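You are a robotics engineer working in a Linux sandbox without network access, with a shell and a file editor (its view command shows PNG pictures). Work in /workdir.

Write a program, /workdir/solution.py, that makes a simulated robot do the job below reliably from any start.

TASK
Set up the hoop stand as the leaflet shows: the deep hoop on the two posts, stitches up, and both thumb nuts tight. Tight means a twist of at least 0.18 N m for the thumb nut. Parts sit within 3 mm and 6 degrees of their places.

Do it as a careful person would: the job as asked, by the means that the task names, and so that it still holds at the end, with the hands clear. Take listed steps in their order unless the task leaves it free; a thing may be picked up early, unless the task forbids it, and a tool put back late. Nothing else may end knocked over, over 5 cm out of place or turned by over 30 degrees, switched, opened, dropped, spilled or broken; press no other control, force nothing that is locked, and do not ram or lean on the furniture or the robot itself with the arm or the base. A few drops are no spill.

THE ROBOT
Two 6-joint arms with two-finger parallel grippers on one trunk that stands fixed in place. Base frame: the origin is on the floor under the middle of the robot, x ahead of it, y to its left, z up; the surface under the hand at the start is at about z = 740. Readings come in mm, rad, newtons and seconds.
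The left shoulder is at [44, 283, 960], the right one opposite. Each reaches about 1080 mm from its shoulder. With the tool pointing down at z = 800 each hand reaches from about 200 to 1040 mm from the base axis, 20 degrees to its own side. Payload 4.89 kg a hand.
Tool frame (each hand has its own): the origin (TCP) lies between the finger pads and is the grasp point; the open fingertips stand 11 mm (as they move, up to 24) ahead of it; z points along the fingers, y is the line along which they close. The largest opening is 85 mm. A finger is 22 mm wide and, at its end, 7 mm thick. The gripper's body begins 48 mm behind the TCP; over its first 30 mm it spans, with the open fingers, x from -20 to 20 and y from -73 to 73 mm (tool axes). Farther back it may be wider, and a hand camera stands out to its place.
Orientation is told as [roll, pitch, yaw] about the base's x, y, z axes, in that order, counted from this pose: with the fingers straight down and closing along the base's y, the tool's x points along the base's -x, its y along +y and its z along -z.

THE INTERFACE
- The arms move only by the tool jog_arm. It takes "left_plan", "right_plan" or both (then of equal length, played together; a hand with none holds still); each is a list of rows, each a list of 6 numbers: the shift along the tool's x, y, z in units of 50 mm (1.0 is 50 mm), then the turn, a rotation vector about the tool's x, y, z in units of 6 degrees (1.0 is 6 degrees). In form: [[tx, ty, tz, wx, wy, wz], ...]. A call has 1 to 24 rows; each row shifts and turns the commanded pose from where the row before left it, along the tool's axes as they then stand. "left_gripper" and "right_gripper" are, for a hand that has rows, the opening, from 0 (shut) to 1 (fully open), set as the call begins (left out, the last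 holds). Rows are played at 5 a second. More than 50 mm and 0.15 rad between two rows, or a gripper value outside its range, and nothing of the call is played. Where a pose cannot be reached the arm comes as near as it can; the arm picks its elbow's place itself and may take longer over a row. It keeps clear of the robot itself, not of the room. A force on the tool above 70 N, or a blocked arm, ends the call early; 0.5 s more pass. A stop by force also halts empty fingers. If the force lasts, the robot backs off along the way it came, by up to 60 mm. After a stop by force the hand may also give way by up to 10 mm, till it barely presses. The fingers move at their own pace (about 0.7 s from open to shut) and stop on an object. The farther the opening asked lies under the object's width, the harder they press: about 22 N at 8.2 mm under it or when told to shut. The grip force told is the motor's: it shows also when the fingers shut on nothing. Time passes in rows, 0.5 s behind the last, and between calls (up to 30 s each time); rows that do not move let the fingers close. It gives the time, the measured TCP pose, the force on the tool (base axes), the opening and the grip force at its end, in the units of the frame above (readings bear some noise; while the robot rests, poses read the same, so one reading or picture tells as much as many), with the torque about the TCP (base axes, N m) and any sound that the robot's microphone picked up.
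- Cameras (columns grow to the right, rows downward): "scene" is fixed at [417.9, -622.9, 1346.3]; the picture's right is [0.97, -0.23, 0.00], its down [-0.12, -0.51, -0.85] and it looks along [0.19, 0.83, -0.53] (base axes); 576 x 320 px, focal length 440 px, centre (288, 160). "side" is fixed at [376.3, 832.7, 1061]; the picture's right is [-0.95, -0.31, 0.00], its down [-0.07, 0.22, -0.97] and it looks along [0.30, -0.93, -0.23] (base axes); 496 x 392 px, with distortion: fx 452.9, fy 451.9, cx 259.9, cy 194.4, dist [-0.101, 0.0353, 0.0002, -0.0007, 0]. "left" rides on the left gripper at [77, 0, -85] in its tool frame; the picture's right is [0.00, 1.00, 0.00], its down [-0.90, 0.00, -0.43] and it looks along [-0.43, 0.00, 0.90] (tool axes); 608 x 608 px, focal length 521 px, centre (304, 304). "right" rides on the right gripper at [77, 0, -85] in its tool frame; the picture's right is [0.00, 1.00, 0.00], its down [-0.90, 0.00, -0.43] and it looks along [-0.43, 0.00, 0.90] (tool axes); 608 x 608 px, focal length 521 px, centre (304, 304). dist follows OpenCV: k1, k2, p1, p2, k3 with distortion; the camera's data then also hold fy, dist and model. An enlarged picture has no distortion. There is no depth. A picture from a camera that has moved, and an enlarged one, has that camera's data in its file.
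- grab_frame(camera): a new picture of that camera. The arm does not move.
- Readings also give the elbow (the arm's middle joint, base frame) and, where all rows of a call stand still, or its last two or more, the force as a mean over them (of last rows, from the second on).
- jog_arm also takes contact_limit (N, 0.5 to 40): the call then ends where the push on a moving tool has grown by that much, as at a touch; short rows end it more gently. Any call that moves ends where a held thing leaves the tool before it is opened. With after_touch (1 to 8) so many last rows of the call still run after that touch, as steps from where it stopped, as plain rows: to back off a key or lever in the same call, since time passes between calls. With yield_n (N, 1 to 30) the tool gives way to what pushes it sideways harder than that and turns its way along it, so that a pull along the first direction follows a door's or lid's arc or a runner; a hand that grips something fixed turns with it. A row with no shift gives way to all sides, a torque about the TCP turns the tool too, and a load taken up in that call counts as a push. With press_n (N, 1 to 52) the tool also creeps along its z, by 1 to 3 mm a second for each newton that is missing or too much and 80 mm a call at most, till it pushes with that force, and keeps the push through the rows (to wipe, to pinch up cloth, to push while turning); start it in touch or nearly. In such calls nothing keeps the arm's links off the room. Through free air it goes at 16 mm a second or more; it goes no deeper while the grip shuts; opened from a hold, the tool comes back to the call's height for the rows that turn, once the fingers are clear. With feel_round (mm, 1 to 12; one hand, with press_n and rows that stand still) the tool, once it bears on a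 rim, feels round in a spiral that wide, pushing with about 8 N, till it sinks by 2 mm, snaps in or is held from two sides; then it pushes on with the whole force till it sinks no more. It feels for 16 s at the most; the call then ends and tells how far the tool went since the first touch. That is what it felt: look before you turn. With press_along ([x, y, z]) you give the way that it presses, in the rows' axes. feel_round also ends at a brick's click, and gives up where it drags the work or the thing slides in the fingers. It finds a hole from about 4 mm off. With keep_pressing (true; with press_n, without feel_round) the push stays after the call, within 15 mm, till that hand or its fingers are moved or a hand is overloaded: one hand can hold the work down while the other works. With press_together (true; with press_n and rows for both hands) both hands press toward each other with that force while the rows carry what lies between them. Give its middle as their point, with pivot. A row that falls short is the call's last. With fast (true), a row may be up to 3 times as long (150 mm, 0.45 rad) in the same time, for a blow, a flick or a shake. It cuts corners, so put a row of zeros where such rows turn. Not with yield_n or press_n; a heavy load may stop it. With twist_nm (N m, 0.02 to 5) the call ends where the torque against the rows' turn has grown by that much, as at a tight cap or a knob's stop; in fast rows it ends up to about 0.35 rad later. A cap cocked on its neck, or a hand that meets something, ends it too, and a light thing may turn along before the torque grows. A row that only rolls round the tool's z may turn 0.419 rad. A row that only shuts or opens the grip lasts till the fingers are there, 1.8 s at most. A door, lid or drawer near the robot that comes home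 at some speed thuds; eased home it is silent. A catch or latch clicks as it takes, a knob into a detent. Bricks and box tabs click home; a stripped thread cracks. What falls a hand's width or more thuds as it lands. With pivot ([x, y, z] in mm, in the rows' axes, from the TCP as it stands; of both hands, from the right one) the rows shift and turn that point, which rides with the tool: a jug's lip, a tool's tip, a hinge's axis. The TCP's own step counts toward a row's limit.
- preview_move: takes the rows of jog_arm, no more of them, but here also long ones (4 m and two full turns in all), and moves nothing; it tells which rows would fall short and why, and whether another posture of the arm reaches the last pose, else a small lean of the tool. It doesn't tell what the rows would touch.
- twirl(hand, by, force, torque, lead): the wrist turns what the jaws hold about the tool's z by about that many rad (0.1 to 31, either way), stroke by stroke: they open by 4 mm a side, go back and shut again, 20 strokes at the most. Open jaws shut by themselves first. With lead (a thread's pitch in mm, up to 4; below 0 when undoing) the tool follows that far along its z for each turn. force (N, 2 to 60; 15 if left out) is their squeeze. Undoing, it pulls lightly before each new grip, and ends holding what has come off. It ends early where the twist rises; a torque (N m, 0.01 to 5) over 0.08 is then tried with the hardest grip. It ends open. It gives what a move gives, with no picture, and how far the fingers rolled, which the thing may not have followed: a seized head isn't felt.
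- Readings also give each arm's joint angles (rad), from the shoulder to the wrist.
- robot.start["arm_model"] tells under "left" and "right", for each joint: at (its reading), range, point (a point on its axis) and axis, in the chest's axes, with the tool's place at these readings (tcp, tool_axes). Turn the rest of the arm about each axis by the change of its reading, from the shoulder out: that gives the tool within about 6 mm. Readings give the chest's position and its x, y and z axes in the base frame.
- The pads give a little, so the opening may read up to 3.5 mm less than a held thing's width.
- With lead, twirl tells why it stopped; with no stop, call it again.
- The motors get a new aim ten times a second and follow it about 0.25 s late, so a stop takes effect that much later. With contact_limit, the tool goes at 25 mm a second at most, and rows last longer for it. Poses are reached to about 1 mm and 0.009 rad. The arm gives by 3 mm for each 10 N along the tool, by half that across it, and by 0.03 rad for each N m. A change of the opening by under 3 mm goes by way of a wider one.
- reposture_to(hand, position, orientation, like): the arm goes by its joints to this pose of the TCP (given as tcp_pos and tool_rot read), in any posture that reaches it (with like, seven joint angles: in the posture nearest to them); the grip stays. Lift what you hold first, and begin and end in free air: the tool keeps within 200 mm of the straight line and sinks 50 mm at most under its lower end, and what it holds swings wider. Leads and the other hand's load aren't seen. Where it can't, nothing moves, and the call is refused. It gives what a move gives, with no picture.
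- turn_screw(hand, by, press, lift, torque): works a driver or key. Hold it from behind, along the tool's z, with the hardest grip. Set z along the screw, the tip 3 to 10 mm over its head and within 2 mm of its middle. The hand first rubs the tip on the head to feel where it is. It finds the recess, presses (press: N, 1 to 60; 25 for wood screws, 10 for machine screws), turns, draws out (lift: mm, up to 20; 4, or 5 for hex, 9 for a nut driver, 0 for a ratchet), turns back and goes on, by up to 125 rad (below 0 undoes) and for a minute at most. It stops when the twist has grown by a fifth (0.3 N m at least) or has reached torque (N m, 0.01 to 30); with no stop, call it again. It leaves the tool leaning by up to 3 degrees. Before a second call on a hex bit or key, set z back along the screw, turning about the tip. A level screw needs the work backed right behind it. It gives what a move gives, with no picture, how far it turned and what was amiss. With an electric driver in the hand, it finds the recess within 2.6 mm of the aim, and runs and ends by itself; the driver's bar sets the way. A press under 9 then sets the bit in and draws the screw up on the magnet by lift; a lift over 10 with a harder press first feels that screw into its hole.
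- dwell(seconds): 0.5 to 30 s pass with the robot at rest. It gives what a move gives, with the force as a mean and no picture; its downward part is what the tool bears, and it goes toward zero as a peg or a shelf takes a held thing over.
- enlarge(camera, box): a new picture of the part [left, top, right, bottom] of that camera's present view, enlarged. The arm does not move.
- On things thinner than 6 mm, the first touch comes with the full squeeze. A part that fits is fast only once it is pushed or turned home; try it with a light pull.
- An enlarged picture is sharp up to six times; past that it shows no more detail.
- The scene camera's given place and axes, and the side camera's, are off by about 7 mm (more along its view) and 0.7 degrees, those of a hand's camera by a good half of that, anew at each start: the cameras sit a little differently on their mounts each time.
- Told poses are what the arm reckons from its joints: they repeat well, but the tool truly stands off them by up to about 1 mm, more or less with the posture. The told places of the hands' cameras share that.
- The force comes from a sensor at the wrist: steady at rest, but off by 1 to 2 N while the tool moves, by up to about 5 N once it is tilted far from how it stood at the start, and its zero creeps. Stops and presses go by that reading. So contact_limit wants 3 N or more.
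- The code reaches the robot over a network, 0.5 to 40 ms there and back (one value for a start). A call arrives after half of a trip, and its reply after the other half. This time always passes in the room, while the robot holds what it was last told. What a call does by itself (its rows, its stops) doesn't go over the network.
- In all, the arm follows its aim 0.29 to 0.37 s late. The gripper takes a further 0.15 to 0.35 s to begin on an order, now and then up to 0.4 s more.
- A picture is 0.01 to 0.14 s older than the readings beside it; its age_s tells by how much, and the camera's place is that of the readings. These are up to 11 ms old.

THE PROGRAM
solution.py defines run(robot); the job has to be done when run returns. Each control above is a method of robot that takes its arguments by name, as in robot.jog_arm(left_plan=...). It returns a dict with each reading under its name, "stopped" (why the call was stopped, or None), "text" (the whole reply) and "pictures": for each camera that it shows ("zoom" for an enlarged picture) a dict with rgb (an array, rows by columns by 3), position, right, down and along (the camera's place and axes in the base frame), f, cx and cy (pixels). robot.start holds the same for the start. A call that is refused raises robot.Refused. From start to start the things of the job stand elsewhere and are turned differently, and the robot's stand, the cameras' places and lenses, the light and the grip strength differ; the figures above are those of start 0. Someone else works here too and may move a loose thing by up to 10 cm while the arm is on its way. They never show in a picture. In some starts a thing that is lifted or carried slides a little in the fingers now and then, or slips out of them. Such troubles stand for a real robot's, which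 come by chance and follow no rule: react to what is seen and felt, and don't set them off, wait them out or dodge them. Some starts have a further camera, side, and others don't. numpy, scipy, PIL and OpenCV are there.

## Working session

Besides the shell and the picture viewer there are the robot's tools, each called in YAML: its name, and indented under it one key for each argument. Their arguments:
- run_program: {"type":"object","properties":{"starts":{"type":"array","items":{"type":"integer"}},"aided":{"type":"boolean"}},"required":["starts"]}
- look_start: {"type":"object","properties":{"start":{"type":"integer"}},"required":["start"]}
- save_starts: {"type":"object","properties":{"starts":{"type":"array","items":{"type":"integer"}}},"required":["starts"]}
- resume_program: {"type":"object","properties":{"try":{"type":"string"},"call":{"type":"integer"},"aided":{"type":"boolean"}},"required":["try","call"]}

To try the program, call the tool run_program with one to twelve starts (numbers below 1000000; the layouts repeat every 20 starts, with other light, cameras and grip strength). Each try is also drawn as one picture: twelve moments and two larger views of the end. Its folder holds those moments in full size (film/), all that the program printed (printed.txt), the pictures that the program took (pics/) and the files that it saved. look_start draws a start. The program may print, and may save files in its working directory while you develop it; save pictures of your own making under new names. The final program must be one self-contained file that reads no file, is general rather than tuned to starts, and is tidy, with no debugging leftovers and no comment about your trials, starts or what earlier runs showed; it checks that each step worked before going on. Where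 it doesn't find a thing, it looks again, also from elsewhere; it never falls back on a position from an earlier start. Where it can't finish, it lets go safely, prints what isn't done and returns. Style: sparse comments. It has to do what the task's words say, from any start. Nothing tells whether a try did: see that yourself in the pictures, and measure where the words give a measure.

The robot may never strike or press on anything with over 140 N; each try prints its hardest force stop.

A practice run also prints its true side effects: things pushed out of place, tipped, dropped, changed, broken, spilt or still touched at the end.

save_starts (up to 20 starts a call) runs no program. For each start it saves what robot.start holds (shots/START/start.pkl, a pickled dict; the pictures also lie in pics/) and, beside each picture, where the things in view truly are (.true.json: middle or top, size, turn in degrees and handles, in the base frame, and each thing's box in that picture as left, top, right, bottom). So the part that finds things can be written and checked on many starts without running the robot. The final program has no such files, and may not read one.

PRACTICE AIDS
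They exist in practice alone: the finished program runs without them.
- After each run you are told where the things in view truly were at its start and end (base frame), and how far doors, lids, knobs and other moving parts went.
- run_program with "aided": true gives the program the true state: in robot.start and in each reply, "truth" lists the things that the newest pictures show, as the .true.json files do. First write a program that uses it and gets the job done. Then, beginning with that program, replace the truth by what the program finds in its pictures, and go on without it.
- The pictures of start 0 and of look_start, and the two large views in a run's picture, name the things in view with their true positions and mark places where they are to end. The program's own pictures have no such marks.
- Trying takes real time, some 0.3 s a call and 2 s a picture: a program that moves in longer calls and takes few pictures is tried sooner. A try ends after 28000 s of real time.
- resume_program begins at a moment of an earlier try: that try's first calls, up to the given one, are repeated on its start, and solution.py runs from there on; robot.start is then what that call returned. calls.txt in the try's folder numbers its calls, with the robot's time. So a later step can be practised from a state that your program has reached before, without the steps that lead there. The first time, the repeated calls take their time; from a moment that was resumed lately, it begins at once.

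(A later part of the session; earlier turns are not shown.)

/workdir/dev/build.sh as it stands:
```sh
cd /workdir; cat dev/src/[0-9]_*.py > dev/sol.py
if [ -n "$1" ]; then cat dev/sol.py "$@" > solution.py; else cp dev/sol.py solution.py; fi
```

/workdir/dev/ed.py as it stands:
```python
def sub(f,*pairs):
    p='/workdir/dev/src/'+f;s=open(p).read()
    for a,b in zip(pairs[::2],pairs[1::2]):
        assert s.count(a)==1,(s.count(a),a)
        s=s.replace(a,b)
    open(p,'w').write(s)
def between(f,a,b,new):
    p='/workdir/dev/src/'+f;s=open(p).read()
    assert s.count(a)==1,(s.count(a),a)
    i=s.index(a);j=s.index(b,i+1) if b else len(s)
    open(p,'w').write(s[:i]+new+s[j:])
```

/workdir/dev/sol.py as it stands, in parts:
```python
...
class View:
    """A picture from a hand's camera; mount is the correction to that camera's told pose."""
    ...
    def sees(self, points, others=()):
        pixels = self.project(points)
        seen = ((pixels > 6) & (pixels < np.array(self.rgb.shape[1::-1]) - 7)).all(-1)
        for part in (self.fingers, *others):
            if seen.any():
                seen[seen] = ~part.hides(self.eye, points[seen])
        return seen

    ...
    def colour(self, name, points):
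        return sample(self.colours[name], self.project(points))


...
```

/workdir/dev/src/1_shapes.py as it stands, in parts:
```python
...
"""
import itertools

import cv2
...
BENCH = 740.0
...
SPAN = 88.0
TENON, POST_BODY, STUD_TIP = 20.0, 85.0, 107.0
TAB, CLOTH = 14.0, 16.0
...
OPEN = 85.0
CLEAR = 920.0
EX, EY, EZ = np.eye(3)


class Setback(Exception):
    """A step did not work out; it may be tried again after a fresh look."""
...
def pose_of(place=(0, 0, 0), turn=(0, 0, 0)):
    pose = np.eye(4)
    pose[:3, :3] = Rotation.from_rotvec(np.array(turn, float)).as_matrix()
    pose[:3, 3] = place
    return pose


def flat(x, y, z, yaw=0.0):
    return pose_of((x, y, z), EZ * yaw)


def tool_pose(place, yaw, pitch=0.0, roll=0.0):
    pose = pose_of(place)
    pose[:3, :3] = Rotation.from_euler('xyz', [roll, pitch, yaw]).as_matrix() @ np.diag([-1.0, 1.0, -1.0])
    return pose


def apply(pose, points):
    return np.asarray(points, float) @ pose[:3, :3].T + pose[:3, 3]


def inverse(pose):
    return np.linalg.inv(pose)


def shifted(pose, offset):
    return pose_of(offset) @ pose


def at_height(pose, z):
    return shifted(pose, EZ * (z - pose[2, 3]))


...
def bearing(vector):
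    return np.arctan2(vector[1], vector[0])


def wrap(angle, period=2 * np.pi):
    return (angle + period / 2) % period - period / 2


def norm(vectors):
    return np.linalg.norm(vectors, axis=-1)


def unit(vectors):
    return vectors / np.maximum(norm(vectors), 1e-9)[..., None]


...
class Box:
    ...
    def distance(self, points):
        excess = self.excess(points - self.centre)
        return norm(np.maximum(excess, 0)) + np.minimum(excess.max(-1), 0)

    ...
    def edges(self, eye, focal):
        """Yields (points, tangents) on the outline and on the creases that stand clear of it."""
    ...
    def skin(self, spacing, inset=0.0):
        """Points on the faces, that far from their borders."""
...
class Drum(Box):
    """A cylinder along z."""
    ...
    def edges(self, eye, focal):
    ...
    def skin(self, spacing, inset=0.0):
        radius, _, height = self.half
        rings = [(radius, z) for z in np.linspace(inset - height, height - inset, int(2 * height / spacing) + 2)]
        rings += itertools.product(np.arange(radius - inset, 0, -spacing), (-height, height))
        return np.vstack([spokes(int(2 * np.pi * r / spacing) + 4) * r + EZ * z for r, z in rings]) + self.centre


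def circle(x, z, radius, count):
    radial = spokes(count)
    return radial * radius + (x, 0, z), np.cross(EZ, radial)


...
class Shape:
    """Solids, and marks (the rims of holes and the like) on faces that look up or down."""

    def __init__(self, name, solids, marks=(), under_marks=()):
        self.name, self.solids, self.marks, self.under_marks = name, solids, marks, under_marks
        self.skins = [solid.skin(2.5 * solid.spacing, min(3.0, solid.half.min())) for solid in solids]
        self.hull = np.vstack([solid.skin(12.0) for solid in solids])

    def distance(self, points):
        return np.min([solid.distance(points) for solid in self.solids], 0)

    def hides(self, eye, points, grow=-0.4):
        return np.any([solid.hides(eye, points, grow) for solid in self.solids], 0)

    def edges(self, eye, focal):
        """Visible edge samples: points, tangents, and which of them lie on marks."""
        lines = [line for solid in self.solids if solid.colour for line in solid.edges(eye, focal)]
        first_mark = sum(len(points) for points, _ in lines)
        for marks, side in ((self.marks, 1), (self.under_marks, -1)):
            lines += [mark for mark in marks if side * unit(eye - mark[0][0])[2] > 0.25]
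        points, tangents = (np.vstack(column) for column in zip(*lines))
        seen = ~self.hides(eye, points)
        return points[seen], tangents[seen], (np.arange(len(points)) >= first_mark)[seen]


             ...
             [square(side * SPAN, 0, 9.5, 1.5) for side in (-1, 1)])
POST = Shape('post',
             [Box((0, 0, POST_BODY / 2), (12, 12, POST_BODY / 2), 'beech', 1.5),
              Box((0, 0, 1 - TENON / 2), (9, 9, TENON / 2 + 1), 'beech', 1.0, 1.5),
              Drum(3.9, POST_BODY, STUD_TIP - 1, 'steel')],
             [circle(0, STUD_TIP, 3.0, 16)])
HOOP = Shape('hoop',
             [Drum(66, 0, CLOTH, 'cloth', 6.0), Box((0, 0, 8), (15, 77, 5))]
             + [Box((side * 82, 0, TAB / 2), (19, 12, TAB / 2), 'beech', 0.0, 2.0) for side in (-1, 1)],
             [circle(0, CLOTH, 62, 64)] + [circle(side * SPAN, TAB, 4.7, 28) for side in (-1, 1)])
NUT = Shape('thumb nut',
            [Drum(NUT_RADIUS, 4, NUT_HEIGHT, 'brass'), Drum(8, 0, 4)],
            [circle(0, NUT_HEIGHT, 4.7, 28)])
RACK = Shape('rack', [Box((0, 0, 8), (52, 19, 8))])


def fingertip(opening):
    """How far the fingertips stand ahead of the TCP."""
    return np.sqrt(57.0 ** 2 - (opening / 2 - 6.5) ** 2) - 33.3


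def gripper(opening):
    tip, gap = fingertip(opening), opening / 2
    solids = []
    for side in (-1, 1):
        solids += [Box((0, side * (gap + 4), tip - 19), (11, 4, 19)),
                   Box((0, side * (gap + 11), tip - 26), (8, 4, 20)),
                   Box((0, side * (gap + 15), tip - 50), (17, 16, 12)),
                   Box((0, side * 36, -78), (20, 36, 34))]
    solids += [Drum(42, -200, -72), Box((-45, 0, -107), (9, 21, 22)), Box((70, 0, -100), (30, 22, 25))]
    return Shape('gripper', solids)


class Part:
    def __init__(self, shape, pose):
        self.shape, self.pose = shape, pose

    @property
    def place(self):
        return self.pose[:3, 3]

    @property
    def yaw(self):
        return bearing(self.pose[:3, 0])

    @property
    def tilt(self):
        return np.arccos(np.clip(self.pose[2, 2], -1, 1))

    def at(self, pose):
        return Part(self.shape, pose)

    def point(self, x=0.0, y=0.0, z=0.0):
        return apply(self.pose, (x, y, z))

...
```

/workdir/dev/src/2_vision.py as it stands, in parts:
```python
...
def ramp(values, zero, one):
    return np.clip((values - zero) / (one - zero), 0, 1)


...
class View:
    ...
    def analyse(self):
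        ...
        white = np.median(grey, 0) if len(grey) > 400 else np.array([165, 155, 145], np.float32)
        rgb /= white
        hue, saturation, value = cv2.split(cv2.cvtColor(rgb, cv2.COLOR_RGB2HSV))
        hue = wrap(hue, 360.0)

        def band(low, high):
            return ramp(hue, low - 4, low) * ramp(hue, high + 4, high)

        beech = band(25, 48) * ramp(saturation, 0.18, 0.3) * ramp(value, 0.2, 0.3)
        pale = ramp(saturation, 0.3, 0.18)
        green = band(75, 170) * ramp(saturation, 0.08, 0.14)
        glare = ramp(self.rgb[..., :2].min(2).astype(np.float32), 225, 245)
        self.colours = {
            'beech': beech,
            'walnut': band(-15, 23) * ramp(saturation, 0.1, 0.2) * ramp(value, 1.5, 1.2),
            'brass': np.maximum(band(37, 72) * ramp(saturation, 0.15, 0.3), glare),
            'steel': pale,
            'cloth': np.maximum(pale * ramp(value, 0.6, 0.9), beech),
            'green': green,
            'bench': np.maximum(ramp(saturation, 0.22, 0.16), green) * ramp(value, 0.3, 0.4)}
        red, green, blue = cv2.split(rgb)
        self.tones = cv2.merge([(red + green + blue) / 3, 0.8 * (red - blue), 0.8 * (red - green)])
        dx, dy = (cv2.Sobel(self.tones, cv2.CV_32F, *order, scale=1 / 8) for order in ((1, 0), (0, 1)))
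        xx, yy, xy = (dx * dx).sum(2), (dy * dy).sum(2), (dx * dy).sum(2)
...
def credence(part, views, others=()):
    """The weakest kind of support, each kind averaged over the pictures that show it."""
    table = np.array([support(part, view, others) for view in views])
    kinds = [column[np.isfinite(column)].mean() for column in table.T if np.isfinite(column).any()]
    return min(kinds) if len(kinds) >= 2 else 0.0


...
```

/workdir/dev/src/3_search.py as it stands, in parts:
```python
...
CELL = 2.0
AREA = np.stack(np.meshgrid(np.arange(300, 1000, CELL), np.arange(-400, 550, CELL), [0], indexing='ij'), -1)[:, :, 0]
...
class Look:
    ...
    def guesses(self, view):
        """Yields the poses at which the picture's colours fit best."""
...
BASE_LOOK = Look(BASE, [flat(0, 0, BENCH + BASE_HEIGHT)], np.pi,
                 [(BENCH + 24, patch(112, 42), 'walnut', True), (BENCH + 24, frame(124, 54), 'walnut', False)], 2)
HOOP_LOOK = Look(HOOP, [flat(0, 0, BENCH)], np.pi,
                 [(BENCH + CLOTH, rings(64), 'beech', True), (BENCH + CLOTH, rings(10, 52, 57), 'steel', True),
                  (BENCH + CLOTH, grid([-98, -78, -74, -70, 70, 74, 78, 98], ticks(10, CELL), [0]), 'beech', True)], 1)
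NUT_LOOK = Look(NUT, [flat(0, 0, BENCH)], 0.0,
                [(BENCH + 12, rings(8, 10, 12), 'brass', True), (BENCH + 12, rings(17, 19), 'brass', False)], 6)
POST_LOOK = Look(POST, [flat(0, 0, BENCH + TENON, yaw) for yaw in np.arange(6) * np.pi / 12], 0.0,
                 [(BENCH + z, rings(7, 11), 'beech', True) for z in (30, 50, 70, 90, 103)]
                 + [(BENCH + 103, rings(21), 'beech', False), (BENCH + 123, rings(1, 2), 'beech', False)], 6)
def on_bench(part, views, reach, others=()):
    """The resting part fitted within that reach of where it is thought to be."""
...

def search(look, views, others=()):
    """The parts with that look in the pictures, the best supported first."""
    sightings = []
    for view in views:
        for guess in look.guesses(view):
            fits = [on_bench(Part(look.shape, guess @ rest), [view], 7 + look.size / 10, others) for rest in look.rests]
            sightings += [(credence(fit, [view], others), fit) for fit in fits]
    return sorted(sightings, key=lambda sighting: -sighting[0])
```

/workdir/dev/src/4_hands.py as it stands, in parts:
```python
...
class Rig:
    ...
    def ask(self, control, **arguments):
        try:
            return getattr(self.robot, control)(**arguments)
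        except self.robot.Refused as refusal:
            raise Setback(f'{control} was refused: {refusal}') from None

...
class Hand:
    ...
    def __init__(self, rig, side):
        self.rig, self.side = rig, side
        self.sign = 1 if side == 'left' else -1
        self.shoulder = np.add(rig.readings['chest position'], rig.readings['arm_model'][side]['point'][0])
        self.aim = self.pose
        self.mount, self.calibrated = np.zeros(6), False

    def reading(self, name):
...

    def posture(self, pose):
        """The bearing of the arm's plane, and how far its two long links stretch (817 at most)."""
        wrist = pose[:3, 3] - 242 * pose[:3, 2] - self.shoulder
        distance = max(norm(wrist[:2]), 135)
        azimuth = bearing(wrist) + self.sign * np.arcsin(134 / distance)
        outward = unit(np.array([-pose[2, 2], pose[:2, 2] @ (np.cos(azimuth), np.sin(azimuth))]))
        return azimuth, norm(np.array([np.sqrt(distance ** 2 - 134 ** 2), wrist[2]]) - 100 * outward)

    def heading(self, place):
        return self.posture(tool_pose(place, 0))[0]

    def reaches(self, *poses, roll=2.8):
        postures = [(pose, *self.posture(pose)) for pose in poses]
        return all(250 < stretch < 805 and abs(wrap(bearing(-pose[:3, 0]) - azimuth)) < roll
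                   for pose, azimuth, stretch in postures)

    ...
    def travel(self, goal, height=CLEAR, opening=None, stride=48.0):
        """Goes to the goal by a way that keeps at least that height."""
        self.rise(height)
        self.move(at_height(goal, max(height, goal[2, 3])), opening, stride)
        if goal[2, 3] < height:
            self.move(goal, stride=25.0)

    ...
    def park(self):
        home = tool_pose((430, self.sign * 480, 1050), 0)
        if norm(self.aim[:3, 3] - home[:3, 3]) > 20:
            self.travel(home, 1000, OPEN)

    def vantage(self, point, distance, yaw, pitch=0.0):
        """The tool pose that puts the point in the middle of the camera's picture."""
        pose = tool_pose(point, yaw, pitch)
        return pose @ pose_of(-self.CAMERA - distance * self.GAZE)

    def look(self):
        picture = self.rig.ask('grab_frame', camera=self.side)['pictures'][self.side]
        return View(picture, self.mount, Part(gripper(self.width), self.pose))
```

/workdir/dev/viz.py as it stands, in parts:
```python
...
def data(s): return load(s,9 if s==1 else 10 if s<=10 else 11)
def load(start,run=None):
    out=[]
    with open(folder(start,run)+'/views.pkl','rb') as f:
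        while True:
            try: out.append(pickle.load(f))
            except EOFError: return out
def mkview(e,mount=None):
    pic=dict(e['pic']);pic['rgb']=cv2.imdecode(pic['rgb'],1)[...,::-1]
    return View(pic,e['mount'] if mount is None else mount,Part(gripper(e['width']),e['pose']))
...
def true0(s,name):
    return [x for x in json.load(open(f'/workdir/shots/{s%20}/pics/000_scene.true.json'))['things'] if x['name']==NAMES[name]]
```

```bash
cd /workdir/dev; export OMP_NUM_THREADS=1 OPENBLAS_NUM_THREADS=1; python3 - <<'E'
from ed import *
between('1_shapes.py',"POST = Shape('post',","HOOP = Shape",'''POST, LOOSE_POST = (Shape('post',
                          [Box((0, 0, POST_BODY / 2), (12, 12, POST_BODY / 2), 'beech', 1.5),
                           Box((0, 0, 1 - TENON / 2), (9, 9, TENON / 2 + 1), tenon_colour, 1.0, 1.5),
                           Drum(3.9, POST_BODY, STUD_TIP - 1, 'steel')],
                          [circle(0, STUD_TIP, 3.0, 16)]) for tenon_colour in (None, 'beech'))
''')
sub('2_vision.py',"ramp(hue, low - 4, low) * ramp(hue, high + 4, high)","ramp(hue, low - 3, low) * ramp(hue, high + 3, high)",
"band(25, 48) * ramp(saturation, 0.18, 0.3)","band(26, 46) * ramp(saturation, 0.16, 0.27)",
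"band(-15, 23) * ramp(saturation, 0.1, 0.2) * ramp(value, 1.5, 1.2)","band(-15, 25) * ramp(saturation, 0.06, 0.15) * ramp(value, 1.3, 1.0)",
"glare = ramp(self.rgb[..., :2].min(2).astype(np.float32), 225, 245)","glare = np.maximum(ramp(self.rgb[..., :2].min(2).astype(np.float32), 228, 248), ramp(value, 1.17, 1.3))",
"band(37, 72) * ramp(saturation, 0.15, 0.3)","band(37, 74) * ramp(saturation, 0.1, 0.24)")
between('3_search.py',"def search(",None,'''def search(look, views, others=()):
    """The parts with that look that the pictures bear out, the best supported first."""
    sightings = []
    for view in views:
        for guess in look.guesses(view):
            fits = [on_bench(Part(look.shape, guess @ rest), [view], 7 + look.size / 10, others) for rest in look.rests]
            sightings += [(credence(fit, [view], others), fit) for fit in fits]
    found = []
    for score, part in sorted(sightings, key=lambda sighting: -sighting[0]):
        if score > 0.45 and all(other.distance(part.middle) > 3 for _, other in found):
            if len(views) > 1 and views[0].calibrated:
                part = on_bench(part, views, 3, others)
                witnesses = [view for view in views if credence(part, [view], others) > 0.45]
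                score = credence(part, views, others) if len(witnesses) > 1 else 0
            if score > 0.58:
                found.append((score, part))
    return [part for _, part in sorted(found, key=lambda sighting: -sighting[0])]
''')
sub('1_shapes.py','''    @property
    def yaw(self):''','''    @property
    def middle(self):
        return apply(self.pose, self.shape.solids[0].centre)

    @property
    def yaw(self):''')
E
sh build.sh; cat > t2.py <<'E'
from viz import *
from multiprocessing import Pool
cv2.setNumThreads(1)
M=pickle.load(open('mounts.pkl','rb'))
def job(s):
    L=data(s);V=[mkview(L[i],M[s][L[i]['side']]) for i in (0,1,2,3,9,10)];out='';oth=[]
    for look in (BASE_LOOK,HOOP_LOOK,POST_LOOK,NUT_LOOK):
        t=time.time();T=[np.array(x['centre'][:2]) for x in true0(s,look.shape.name)]
        S=search(look,V,oth)
        out+=' | '+' '.join('%2d/%.1f'%(99*credence(p,V,oth),min(norm(p.place[:2]-c) for c in T)) for p in S)+' %.0fs'%(time.time()-t)
        oth+=S[:len(T)]
        if look is POST_LOOK and len(S)>1: oth.append(Part(RACK,flat(*(S[0].place+S[1].place)[:2]/2,740,np.pi/2)))
    return '%2d'%s+out
with Pool(2) as p:
    for r in p.imap(job,eval(sys.argv[1]) if len(sys.argv)>1 else range(20)): print(r,flush=True)
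E
python3 t2.py
```

```text
 0 | 92/0.8 5s | 86/4.2 6s | 81/1.0 68/1.0 6s | 82/1.5 74/1.4 1s
 1 | 85/0.7 5s | 92/5.9 6s | 76/0.7 76/0.9 8s | 81/0.4 74/0.8 1s
 2 | 63/1.4 5s | 73/5.1 6s | 88/0.7 80/0.5 6s | 77/0.6 70/0.5 1s
 3 | 91/0.4 5s | 77/4.5 6s | 89/0.2 86/0.2 4s | 85/0.4 79/0.1 1s
 4 | 71/0.7 5s | 86/5.5 5s | 75/0.4 69/0.5 5s | 78/0.4 74/0.4 1s
 5 | 58/0.8 4s | 82/4.5 5s | 72/0.3 69/0.1 5s | 86/0.7 72/0.9 1s
 6 | 83/0.5 4s | 88/5.3 5s | 82/0.5 75/0.6 7s | 91/0.4 82/0.8 1s
 7 | 90/1.7 4s | 88/5.2 5s | 87/0.9 86/1.0 6s | 79/1.1 78/1.5 1s
 8 | 74/1.9 4s | 68/3.7 5s | 64/0.9 61/1.5 6s | 70/1.1 65/0.8 1s
 9 | 87/1.5 4s | 85/4.8 5s | 73/1.2 72/1.1 7s | 84/1.0 82/1.4 1s
10 | 57/0.3 5s | 72/4.6 5s | 68/0.5 9s | 70/0.5 1s
11 | 80/0.4 4s | 86/4.4 5s | 78/0.8 71/0.7 6s | 87/0.4 71/0.6 1s
12 | 69/0.6 4s | 90/4.9 5s | 73/0.7 71/0.6 7s | 79/0.6 59/0.9 1s
13 | 88/0.6 4s | 83/4.9 5s | 83/1.1 74/0.8 4s | 81/0.8 63/0.5 1s
14 | 82/0.6 4s | 88/5.1 5s | 84/0.3 81/0.4 7s | 86/0.6 72/0.4 1s
15 | 86/0.5 4s | 73/4.6 5s | 76/0.4 74/0.3 5s | 78/0.7 76/0.9 1s
16 | 80/0.7 4s | 76/5.6 5s | 86/0.4 61/0.5 5s | 91/0.7 70/0.8 1s
17 | 68/1.0 4s | 84/6.0 5s | 87/0.5 63/0.6 6s | 83/1.2 71/0.8 1s
18 | 84/0.9 4s | 81/4.6 5s | 85/0.9 76/1.1 6s | 82/0.4 74/1.4 1s
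19 | 83/0.5 4s | 83/4.6 5s | 72/0.6 71/0.5 7s | 76/0.0 65/0.9 1s
```

```bash
cd /workdir/dev; export OMP_NUM_THREADS=1 OPENBLAS_NUM_THREADS=1; python3 - <<'E'
from ed import *
between('3_search.py',"def search(",None,'''def search(look, views, others=(), witnesses=1):
    """The parts with that look that so many of the pictures bear out, the best supported first."""
    def sighting(part, view, reach):
        part = on_bench(part, [view], reach, others)
        return credence(part, [view], others), part

    def best_first(sightings):
        return sorted(sightings, key=lambda pair: -pair[0])

    sightings = [sighting(Part(look.shape, guess @ rest), view, 7 + look.size / 10)
                 for view in views for guess in look.guesses(view) for rest in look.rests]
    found = []
    for score, part in best_first(sightings):
        if score > CREDIBLE and all(other.distance(part.middle) > 3 for _, other in found):
            if witnesses > 1:
                score = sorted(sighting(part, view, 3)[0] for view in views)[-witnesses]
            if score > CREDIBLE:
                found.append((score, part))
    return [part for _, part in best_first(found)]
''')
sub('1_shapes.py',"CLEAR = 920.0\n","CLEAR = 920.0\nCREDIBLE = 0.58\n")
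E
sh build.sh; sed -i "s/S=search(look,V,oth)/S=search(look,V,oth,2)/; s/99\*credence(p,V,oth)/99*sorted(credence(on_bench(p,[v],3,oth),[v],oth) for v in V)[-2]/" t2.py; python3 t2.py
cat > t7.py <<'E'
from viz import *
M=pickle.load(open('mounts.pkl','rb'))
for s in range(20):
    L=data(s);o='%2d'%s
    for ii in (range(4,10),range(10,17)):
        V=[mkview(L[i],M[s][L[i]['side']]) for i in ii]
        for look in (NUT_LOOK,POST_LOOK):
            o+=' |'
            for x in true0(s,look.shape.name):
                p=Part(look.shape,flat(*x['centre'][:2],0)@look.rests[0])
                F=[(on_bench(p,[v],3),v) for v in V if len(v.edges(p)[0])>70];F=np.array([q.place for q,v in F if credence(q,[v])>.7])
                if len(F)>2: o+=' %d:%.2f'%(len(F),np.sqrt(F[:,:2].var(0,ddof=1).sum()))
    print(o)
E
python3 t7.py
```

```text
 0 | 97/1.2 4s | 93/4.2 6s | 95/0.4 85/0.5 6s | 91/0.7 82/1.2 1s
 1 | 94/0.1 4s | 93/6.0 5s | 91/1.1 86/1.1 6s | 79/1.6 75/0.2 1s
 2 | 91/1.4 4s | 82/5.7 5s | 91/0.9 74/0.6 5s | 89/1.3 87/1.2 1s
 3 | 96/0.1 4s | 94/4.0 5s | 90/0.3 90/0.6 4s | 83/0.5 68/0.0 1s
 4 | 95/2.0 4s | 92/5.5 5s | 93/0.3 82/0.9 5s | 80/0.5 63/0.6 1s
 5 | 95/1.1 4s | 92/4.3 5s | 94/0.8 93/0.6 5s | 93/1.3 87/0.6 1s
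 6 | 92/0.3 4s | 93/6.0 5s | 95/0.4 87/1.0 6s | 91/1.1 89/0.8 1s
 7 | 96/1.3 4s | 94/5.1 5s | 92/1.8 91/0.5 4s | 90/0.8 83/1.1 1s
 8 | 97/1.1 4s | 91/3.1 5s | 89/2.6 84/0.7 5s | 79/0.5 70/0.5 1s
 9 | 95/1.2 4s | 94/4.8 5s | 92/1.8 88/0.5 5s | 89/1.3 88/1.3 1s
10 | 95/0.6 4s | 90/4.1 5s | 92/1.2 91/1.0 4s | 87/0.3 86/2.0 1s
11 | 95/1.2 4s | 94/4.5 5s | 90/0.4 80/0.8 5s | 92/2.1 74/0.4 1s
12 | 91/1.2 4s | 92/4.2 5s | 96/0.8 93/1.6 5s | 97/2.1 91/0.5 1s
13 | 95/0.7 4s | 91/5.0 5s | 97/0.8 83/1.2 4s | 89/1.2 77/1.3 1s
14 | 88/0.6 4s | 94/4.8 5s | 94/0.4 86/0.5 6s | 92/0.7 67/0.5 1s
15 | 94/0.9 4s | 94/4.4 5s | 89/0.9 84/0.4 5s | 93/0.9 85/1.1 1s
16 | 96/0.7 4s | 95/5.8 5s | 91/0.6 89/0.3 4s | 93/1.4 92/0.9 1s
17 | 94/1.3 4s | 91/5.6 5s | 94/0.3 93/0.5 5s | 95/2.7 77/0.9 1s
18 | 95/1.9 4s | 93/4.2 5s | 87/0.6 78/1.2 5s | 89/0.3 1s
19 | 91/0.8 4s | 94/4.1 5s | 89/0.4 79/0.6 5s | 89/0.8 70/1.0 1s
 0 | | | 6:0.58 5:0.60 |
 1 | | | | 3:0.63
 2 | | | 5:0.46 |
 3 | | | |
 4 | | | |
 5 | 3:0.35 | | 3:0.41 |
 6 | 4:0.16 | | |
 7 | | | 4:0.54 |
 8 | | | 3:0.63 | 4:0.80
 9 | | | 4:0.45 3:0.31 |
10 | | | |
11 | | | |
12 | | | 3:0.48 4:0.31 | 4:0.33 6:0.31
13 | | | 5:0.59 |
14 | | | 3:0.48 |
15 | | | 4:0.19 |
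16 | 3:0.54 | | 5:0.29 5:0.29 |
17 | 3:0.22 | | 6:0.41 4:0.47 |
18 | | | 4:0.72 |
19 | | | 3:0.26 | 3:0.52
```

```bash
cd /workdir/dev
python3 - <<'E'
from ed import *
sub('1_shapes.py',"import itertools\n","import functools\nimport itertools\n",
"""    def __init__(self, name, solids, marks=(), under_marks=()):
        self.name, self.solids, self.marks, self.under_marks = name, solids, marks, under_marks
        self.skins = [solid.skin(2.5 * solid.spacing, min(3.0, solid.half.min())) for solid in solids]
        self.hull = np.vstack([solid.skin(12.0) for solid in solids])
""","""    def __init__(self, name, solids, marks=()):
        self.name, self.solids, self.marks = name, solids, marks

    @functools.cached_property
    def skins(self):
        return [solid.skin(2.5 * solid.spacing, min(3.0, solid.half.min())) for solid in self.solids]

    @functools.cached_property
    def hull(self):
        return np.vstack([solid.skin(max(4.0, 0.7 * solid.spacing)) for solid in self.solids])
""","on faces that look up or down","on faces that look up",
"""        for marks, side in ((self.marks, 1), (self.under_marks, -1)):
            lines += [mark for mark in marks if side * unit(eye - mark[0][0])[2] > 0.25]
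""","""        lines += [mark for mark in self.marks if unit(eye - mark[0][0])[2] > 0.25]
""","RACK = Shape('rack', [Box((0, 0, 8), (52, 19, 8))])\n","RACK = Shape('rack', [Box((0, 0, 8), (52, 19, 8))])\nLEAFLET = Shape('leaflet', [Box((1, 0, 170), (1, 600, 170), spacing=20.0)])\n",
"def gripper(opening):\n",'''@functools.lru_cache(32)
def gripper(opening, trail=0.0):
    """The gripper, drawn out backward by trail to cover its way in."""
''',"""    return Shape('gripper', solids)
""","""    for solid in solids:
        solid.centre[2] -= trail / 2
        solid.half[2] += trail / 2
    return Shape('gripper', solids)
""")
sub('4_hands.py',"        self.mount, self.calibrated = np.zeros(6), False\n","        self.mount = np.zeros(6)\n        self.hold = self.source = None\n",
"""    def posture(self, pose):""","""    @property
    def load(self):
        \"\"\"The held part in the base frame; hold is the same in the tool's.\"\"\"
        return self.hold and self.hold.at(self.pose @ self.hold.pose)

    def posture(self, pose):""",
"            self.travel(home, 1000, OPEN)\n","            self.travel(home, 1000)\n")
between('4_hands.py',"    def vantage(",None,'''    def look(self):
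        picture = self.rig.ask('grab_frame', camera=self.side)['pictures'][self.side]
        return View(picture, self.mount, Part(gripper(self.width), self.pose))

    def peer(self, point, distance, yaw=0.0, pitch=0.0, aside=0.0):
        """Looks at the point from that far, or from as near to that as the arm gets."""
        pose = tool_pose(point, self.heading(point) + yaw, pitch)
        pose = pose @ pose_of(aside * EY - self.CAMERA - distance * self.GAZE)
        pose = at_height(pose, max(pose[2, 3], CLEAR))
        while self.posture(pose)[1] > 795:
            pose = shifted(pose, 10 * unit((self.shoulder - pose[:3, 3]) * (1, 1, 0)))
        self.travel(pose, opening=OPEN)
        return self.look()
''')
E
cat > src/5_job.py <<'E'


# ---------------------------------------------------------------- the job

class Kind:
    """How a kind of part is handled.

    Grasps are tool poses in the part's frame, symmetry counts its equal turns about z, and it first
    meets its counterpart when its lowest point, nose, is lead above where it ends up.
    """

    def __init__(self, shape, held_shape, width, opening, grasps, symmetry, nose, lead):
        self.shape, self.held_shape, self.width, self.opening = shape, held_shape, width, opening
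        self.grasps, self.nose, self.lead = grasps, nose, lead
        self.turns = [flat(0, 0, 0, 2 * np.pi * k / symmetry) for k in range(symmetry)]


def pinch(point, pitch, beyond):
    """The grasp at that pitch whose fingertips reach so far beyond the point."""
    return tool_pose(point, 0, pitch) @ pose_of(EZ * (beyond - fingertip(24)))


POSTS = Kind(POST, LOOSE_POST, 24.0, 46.0,
             [pinch((0, 0, POST_BODY), 0, 33)] + [pinch((0, 0, 45), pitch, 3) for pitch in (-0.8, 0.8)],
             4, -TENON, TENON)
HOOPS = Kind(HOOP, HOOP, 24.0, 46.0, [pinch((-83, 0, TAB), 0, 11.5)], 2, 0.0, STUD_TIP - POST_BODY)
NUTS = Kind(NUT, NUT, 27.5, 40.0,
            [pinch((0, 0, 9), pitch, 4.3 - 4 * abs(pitch)) for pitch in (0, -0.25, 0.25, -0.5, 0.5)], 24, 0.0, 7.0)


class Slot:
    """A part's place on the stand."""

    def __init__(self, kind, end, height):
        self.kind, self.end, self.pose = kind, end, flat(end * SPAN, 0, height)
        self.name = kind.shape.name
        self.tried = self.filled = self.done = False


def backed_off(pose, height=CLEAR):
    """The pose drawn back along the tool's axis to that height."""
    return pose @ pose_of(EZ * max(height - pose[2, 3], 0) / pose[2, 2])


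def lean(pose):
    return np.arccos(np.clip(-pose[2, 2], -1, 1))


def effort(hand, pose, opening, obstacles):
    """What speaks against working at that pose among those points; infinite where it cannot be done."""
    if lean(pose) > 0.9 or not hand.reaches(pose, backed_off(pose)):
        return np.inf
    local = apply(inverse(pose), obstacles)
    gap = gripper(opening, 150).distance(local[(norm(local[:, :2]) < 115) & (local[:, 2] < 40)]).min(initial=12)
    azimuth, stretch = hand.posture(pose)
    roll = abs(wrap(bearing(-pose[:3, 0]) - azimuth))
    return np.inf if gap < 3 else 20 * lean(pose) + 0.3 * roll ** 2 + stretch / 200 + 0.04 * (12 - gap) ** 2


class Scene:
    """What is known of the parts: the loose ones by kind, the fitted ones by their slots on the base."""

    def __init__(self):
        self.base = self.leaflet = None
        self.fixtures, self.views = [], []
        self.loose = {POSTS: [], HOOPS: [], NUTS: []}
        self.slots = [Slot(POSTS, -1, 0), Slot(POSTS, 1, 0), Slot(HOOPS, 0, POST_BODY),
                      Slot(NUTS, -1, POST_BODY + TAB), Slot(NUTS, 1, POST_BODY + TAB)]

    def fitted(self, slot):
        return Part(slot.kind.shape, self.base.pose @ slot.pose)

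    def missing(self, kind):
        return sum(slot.kind is kind and not slot.filled for slot in self.slots)

    def parts(self, *but, finished=False):
        """All parts but those named (parts or slots); if finished, with the stand as it will be."""
        fitted = [self.fitted(slot) for slot in self.slots if (slot.filled or finished) and slot not in but]
        return [part for part in (self.base, *self.fixtures, *sum(self.loose.values(), fitted)) if part not in but]

    def obstacles(self, *but, finished=False):
        return np.vstack([part.hull() for part in (self.leaflet, *self.parts(*but, finished=finished))])

    def set_base(self, base):
        if self.base and abs(wrap(base.yaw - self.base.yaw)) > np.pi / 2:
            base = base.at(base.pose @ flat(0, 0, 0, np.pi))
        self.base = base

    def read(self, views):
        """Finds all parts anew in pictures of the whole bench."""
        self.views = views
        bases = search(BASE_LOOK, views, [self.fitted(slot) for slot in self.slots if slot.filled], 2)
        if not bases:
            raise Setback('the base was not found')
        self.set_base(bases[0])
        self.loose = {kind: [] for kind in self.loose}
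        for kind, looks in ((HOOPS, [HOOP_LOOK]), (POSTS, [POST_LOOK]), (NUTS, [NUT_LOOK])):
            for look in looks:
                wanted = self.missing(kind) - len(self.loose[kind])
                if wanted:
                    self.loose[kind] += search(look, views, self.parts(), 2)[:wanted]
        if not self.fixtures and len(self.loose[POSTS]) == 2:
            a, b = (post.place for post in self.loose[POSTS])
            self.fixtures = [Part(RACK, flat(*(a + b)[:2] / 2, BENCH, bearing(b - a)))]
        # The leaflet leans back from a line behind the farthest part.
        foot = max([part.hull()[:, 0].max() + 12 for part in self.parts() if part.place[2] < BENCH + 35]
                   + [self.leaflet.place[0] if self.leaflet else 0])
        self.leaflet = Part(LEAFLET, pose_of((foot, 0, BENCH), 0.6 * EY))

    def track_base(self, view, others=()):
        others = [*self.parts(self.base), *others]
        base = on_bench(self.base, [view], 5, others)
        if credence(base, [view], others) < CREDIBLE:
            raise Setback('the base is not where it was')
        self.base = base

    def bareness(self, points):
        """How surely the bench is bare at each of the points."""
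        seen = [view.sees(points, self.parts()) for view in self.views]
        bare = sum(view.colour('bench', points) * mask for view, mask in zip(self.views, seen))
        return bare / np.maximum(sum(seen), 1)

    def bare_spots(self, near, radius):
        """Places on the bench with that much room around them, the nearest first."""
        bare = self.bareness((AREA + EZ * BENCH)[::3, ::3].reshape(-1, 3)).reshape(AREA[::3, ::3].shape[:2])
        room = ndimage.distance_transform_edt(np.pad(bare > 0.6, 1))[1:-1, 1:-1] * 3 * CELL
        spots = (AREA[::9, ::9] + EZ * BENCH)[room[::3, ::3] > radius]
        spots = spots[spots[:, 0] < self.leaflet.place[0] - radius]
        return spots[np.argsort(norm(spots - near))]
E
```

```text
(no output)
```

```bash
cd /workdir; grep -n -i "twirl" runs/007_start0/printed.txt runs/008_start0/printed.txt | cut -c1-330 | head -12
```

```text
runs/007_start0/printed.txt:19:twirl t 169.7 [726.8, 103.0, 903.1] [-0.005, -0.004, -2.857] F [-0.3, 0.3, -0.2] T [-0.04, -0.05, 0.02] w 41.5 0.1 stop None []
runs/007_start0/printed.txt:22:twirl t 234.4 [726.4, 102.1, 900.9] [-0.002, 0.005, -2.85] F [0.6, 1.5, 0.3] T [-0.21, 0.08, 0.0] w 41.5 0.0 stop None []
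runs/007_start0/printed.txt:25:twirl t 300.5 [725.9, 102.8, 897.5] [-0.012, -0.003, -2.842] F [0.6, 0.7, -0.3] T [-0.1, 0.09, 0.01] w 42.0 0.1 stop None []
runs/007_start0/printed.txt:28:twirl t 323.5 [726.1, 102.8, 898.0] [0.005, 0.0, -0.25] F [0.2, 0.6, -0.1] T [-0.08, 0.03, 0.01] w 41.2 0.1 stop the twist at the wrist rose to the torque asked for []
```

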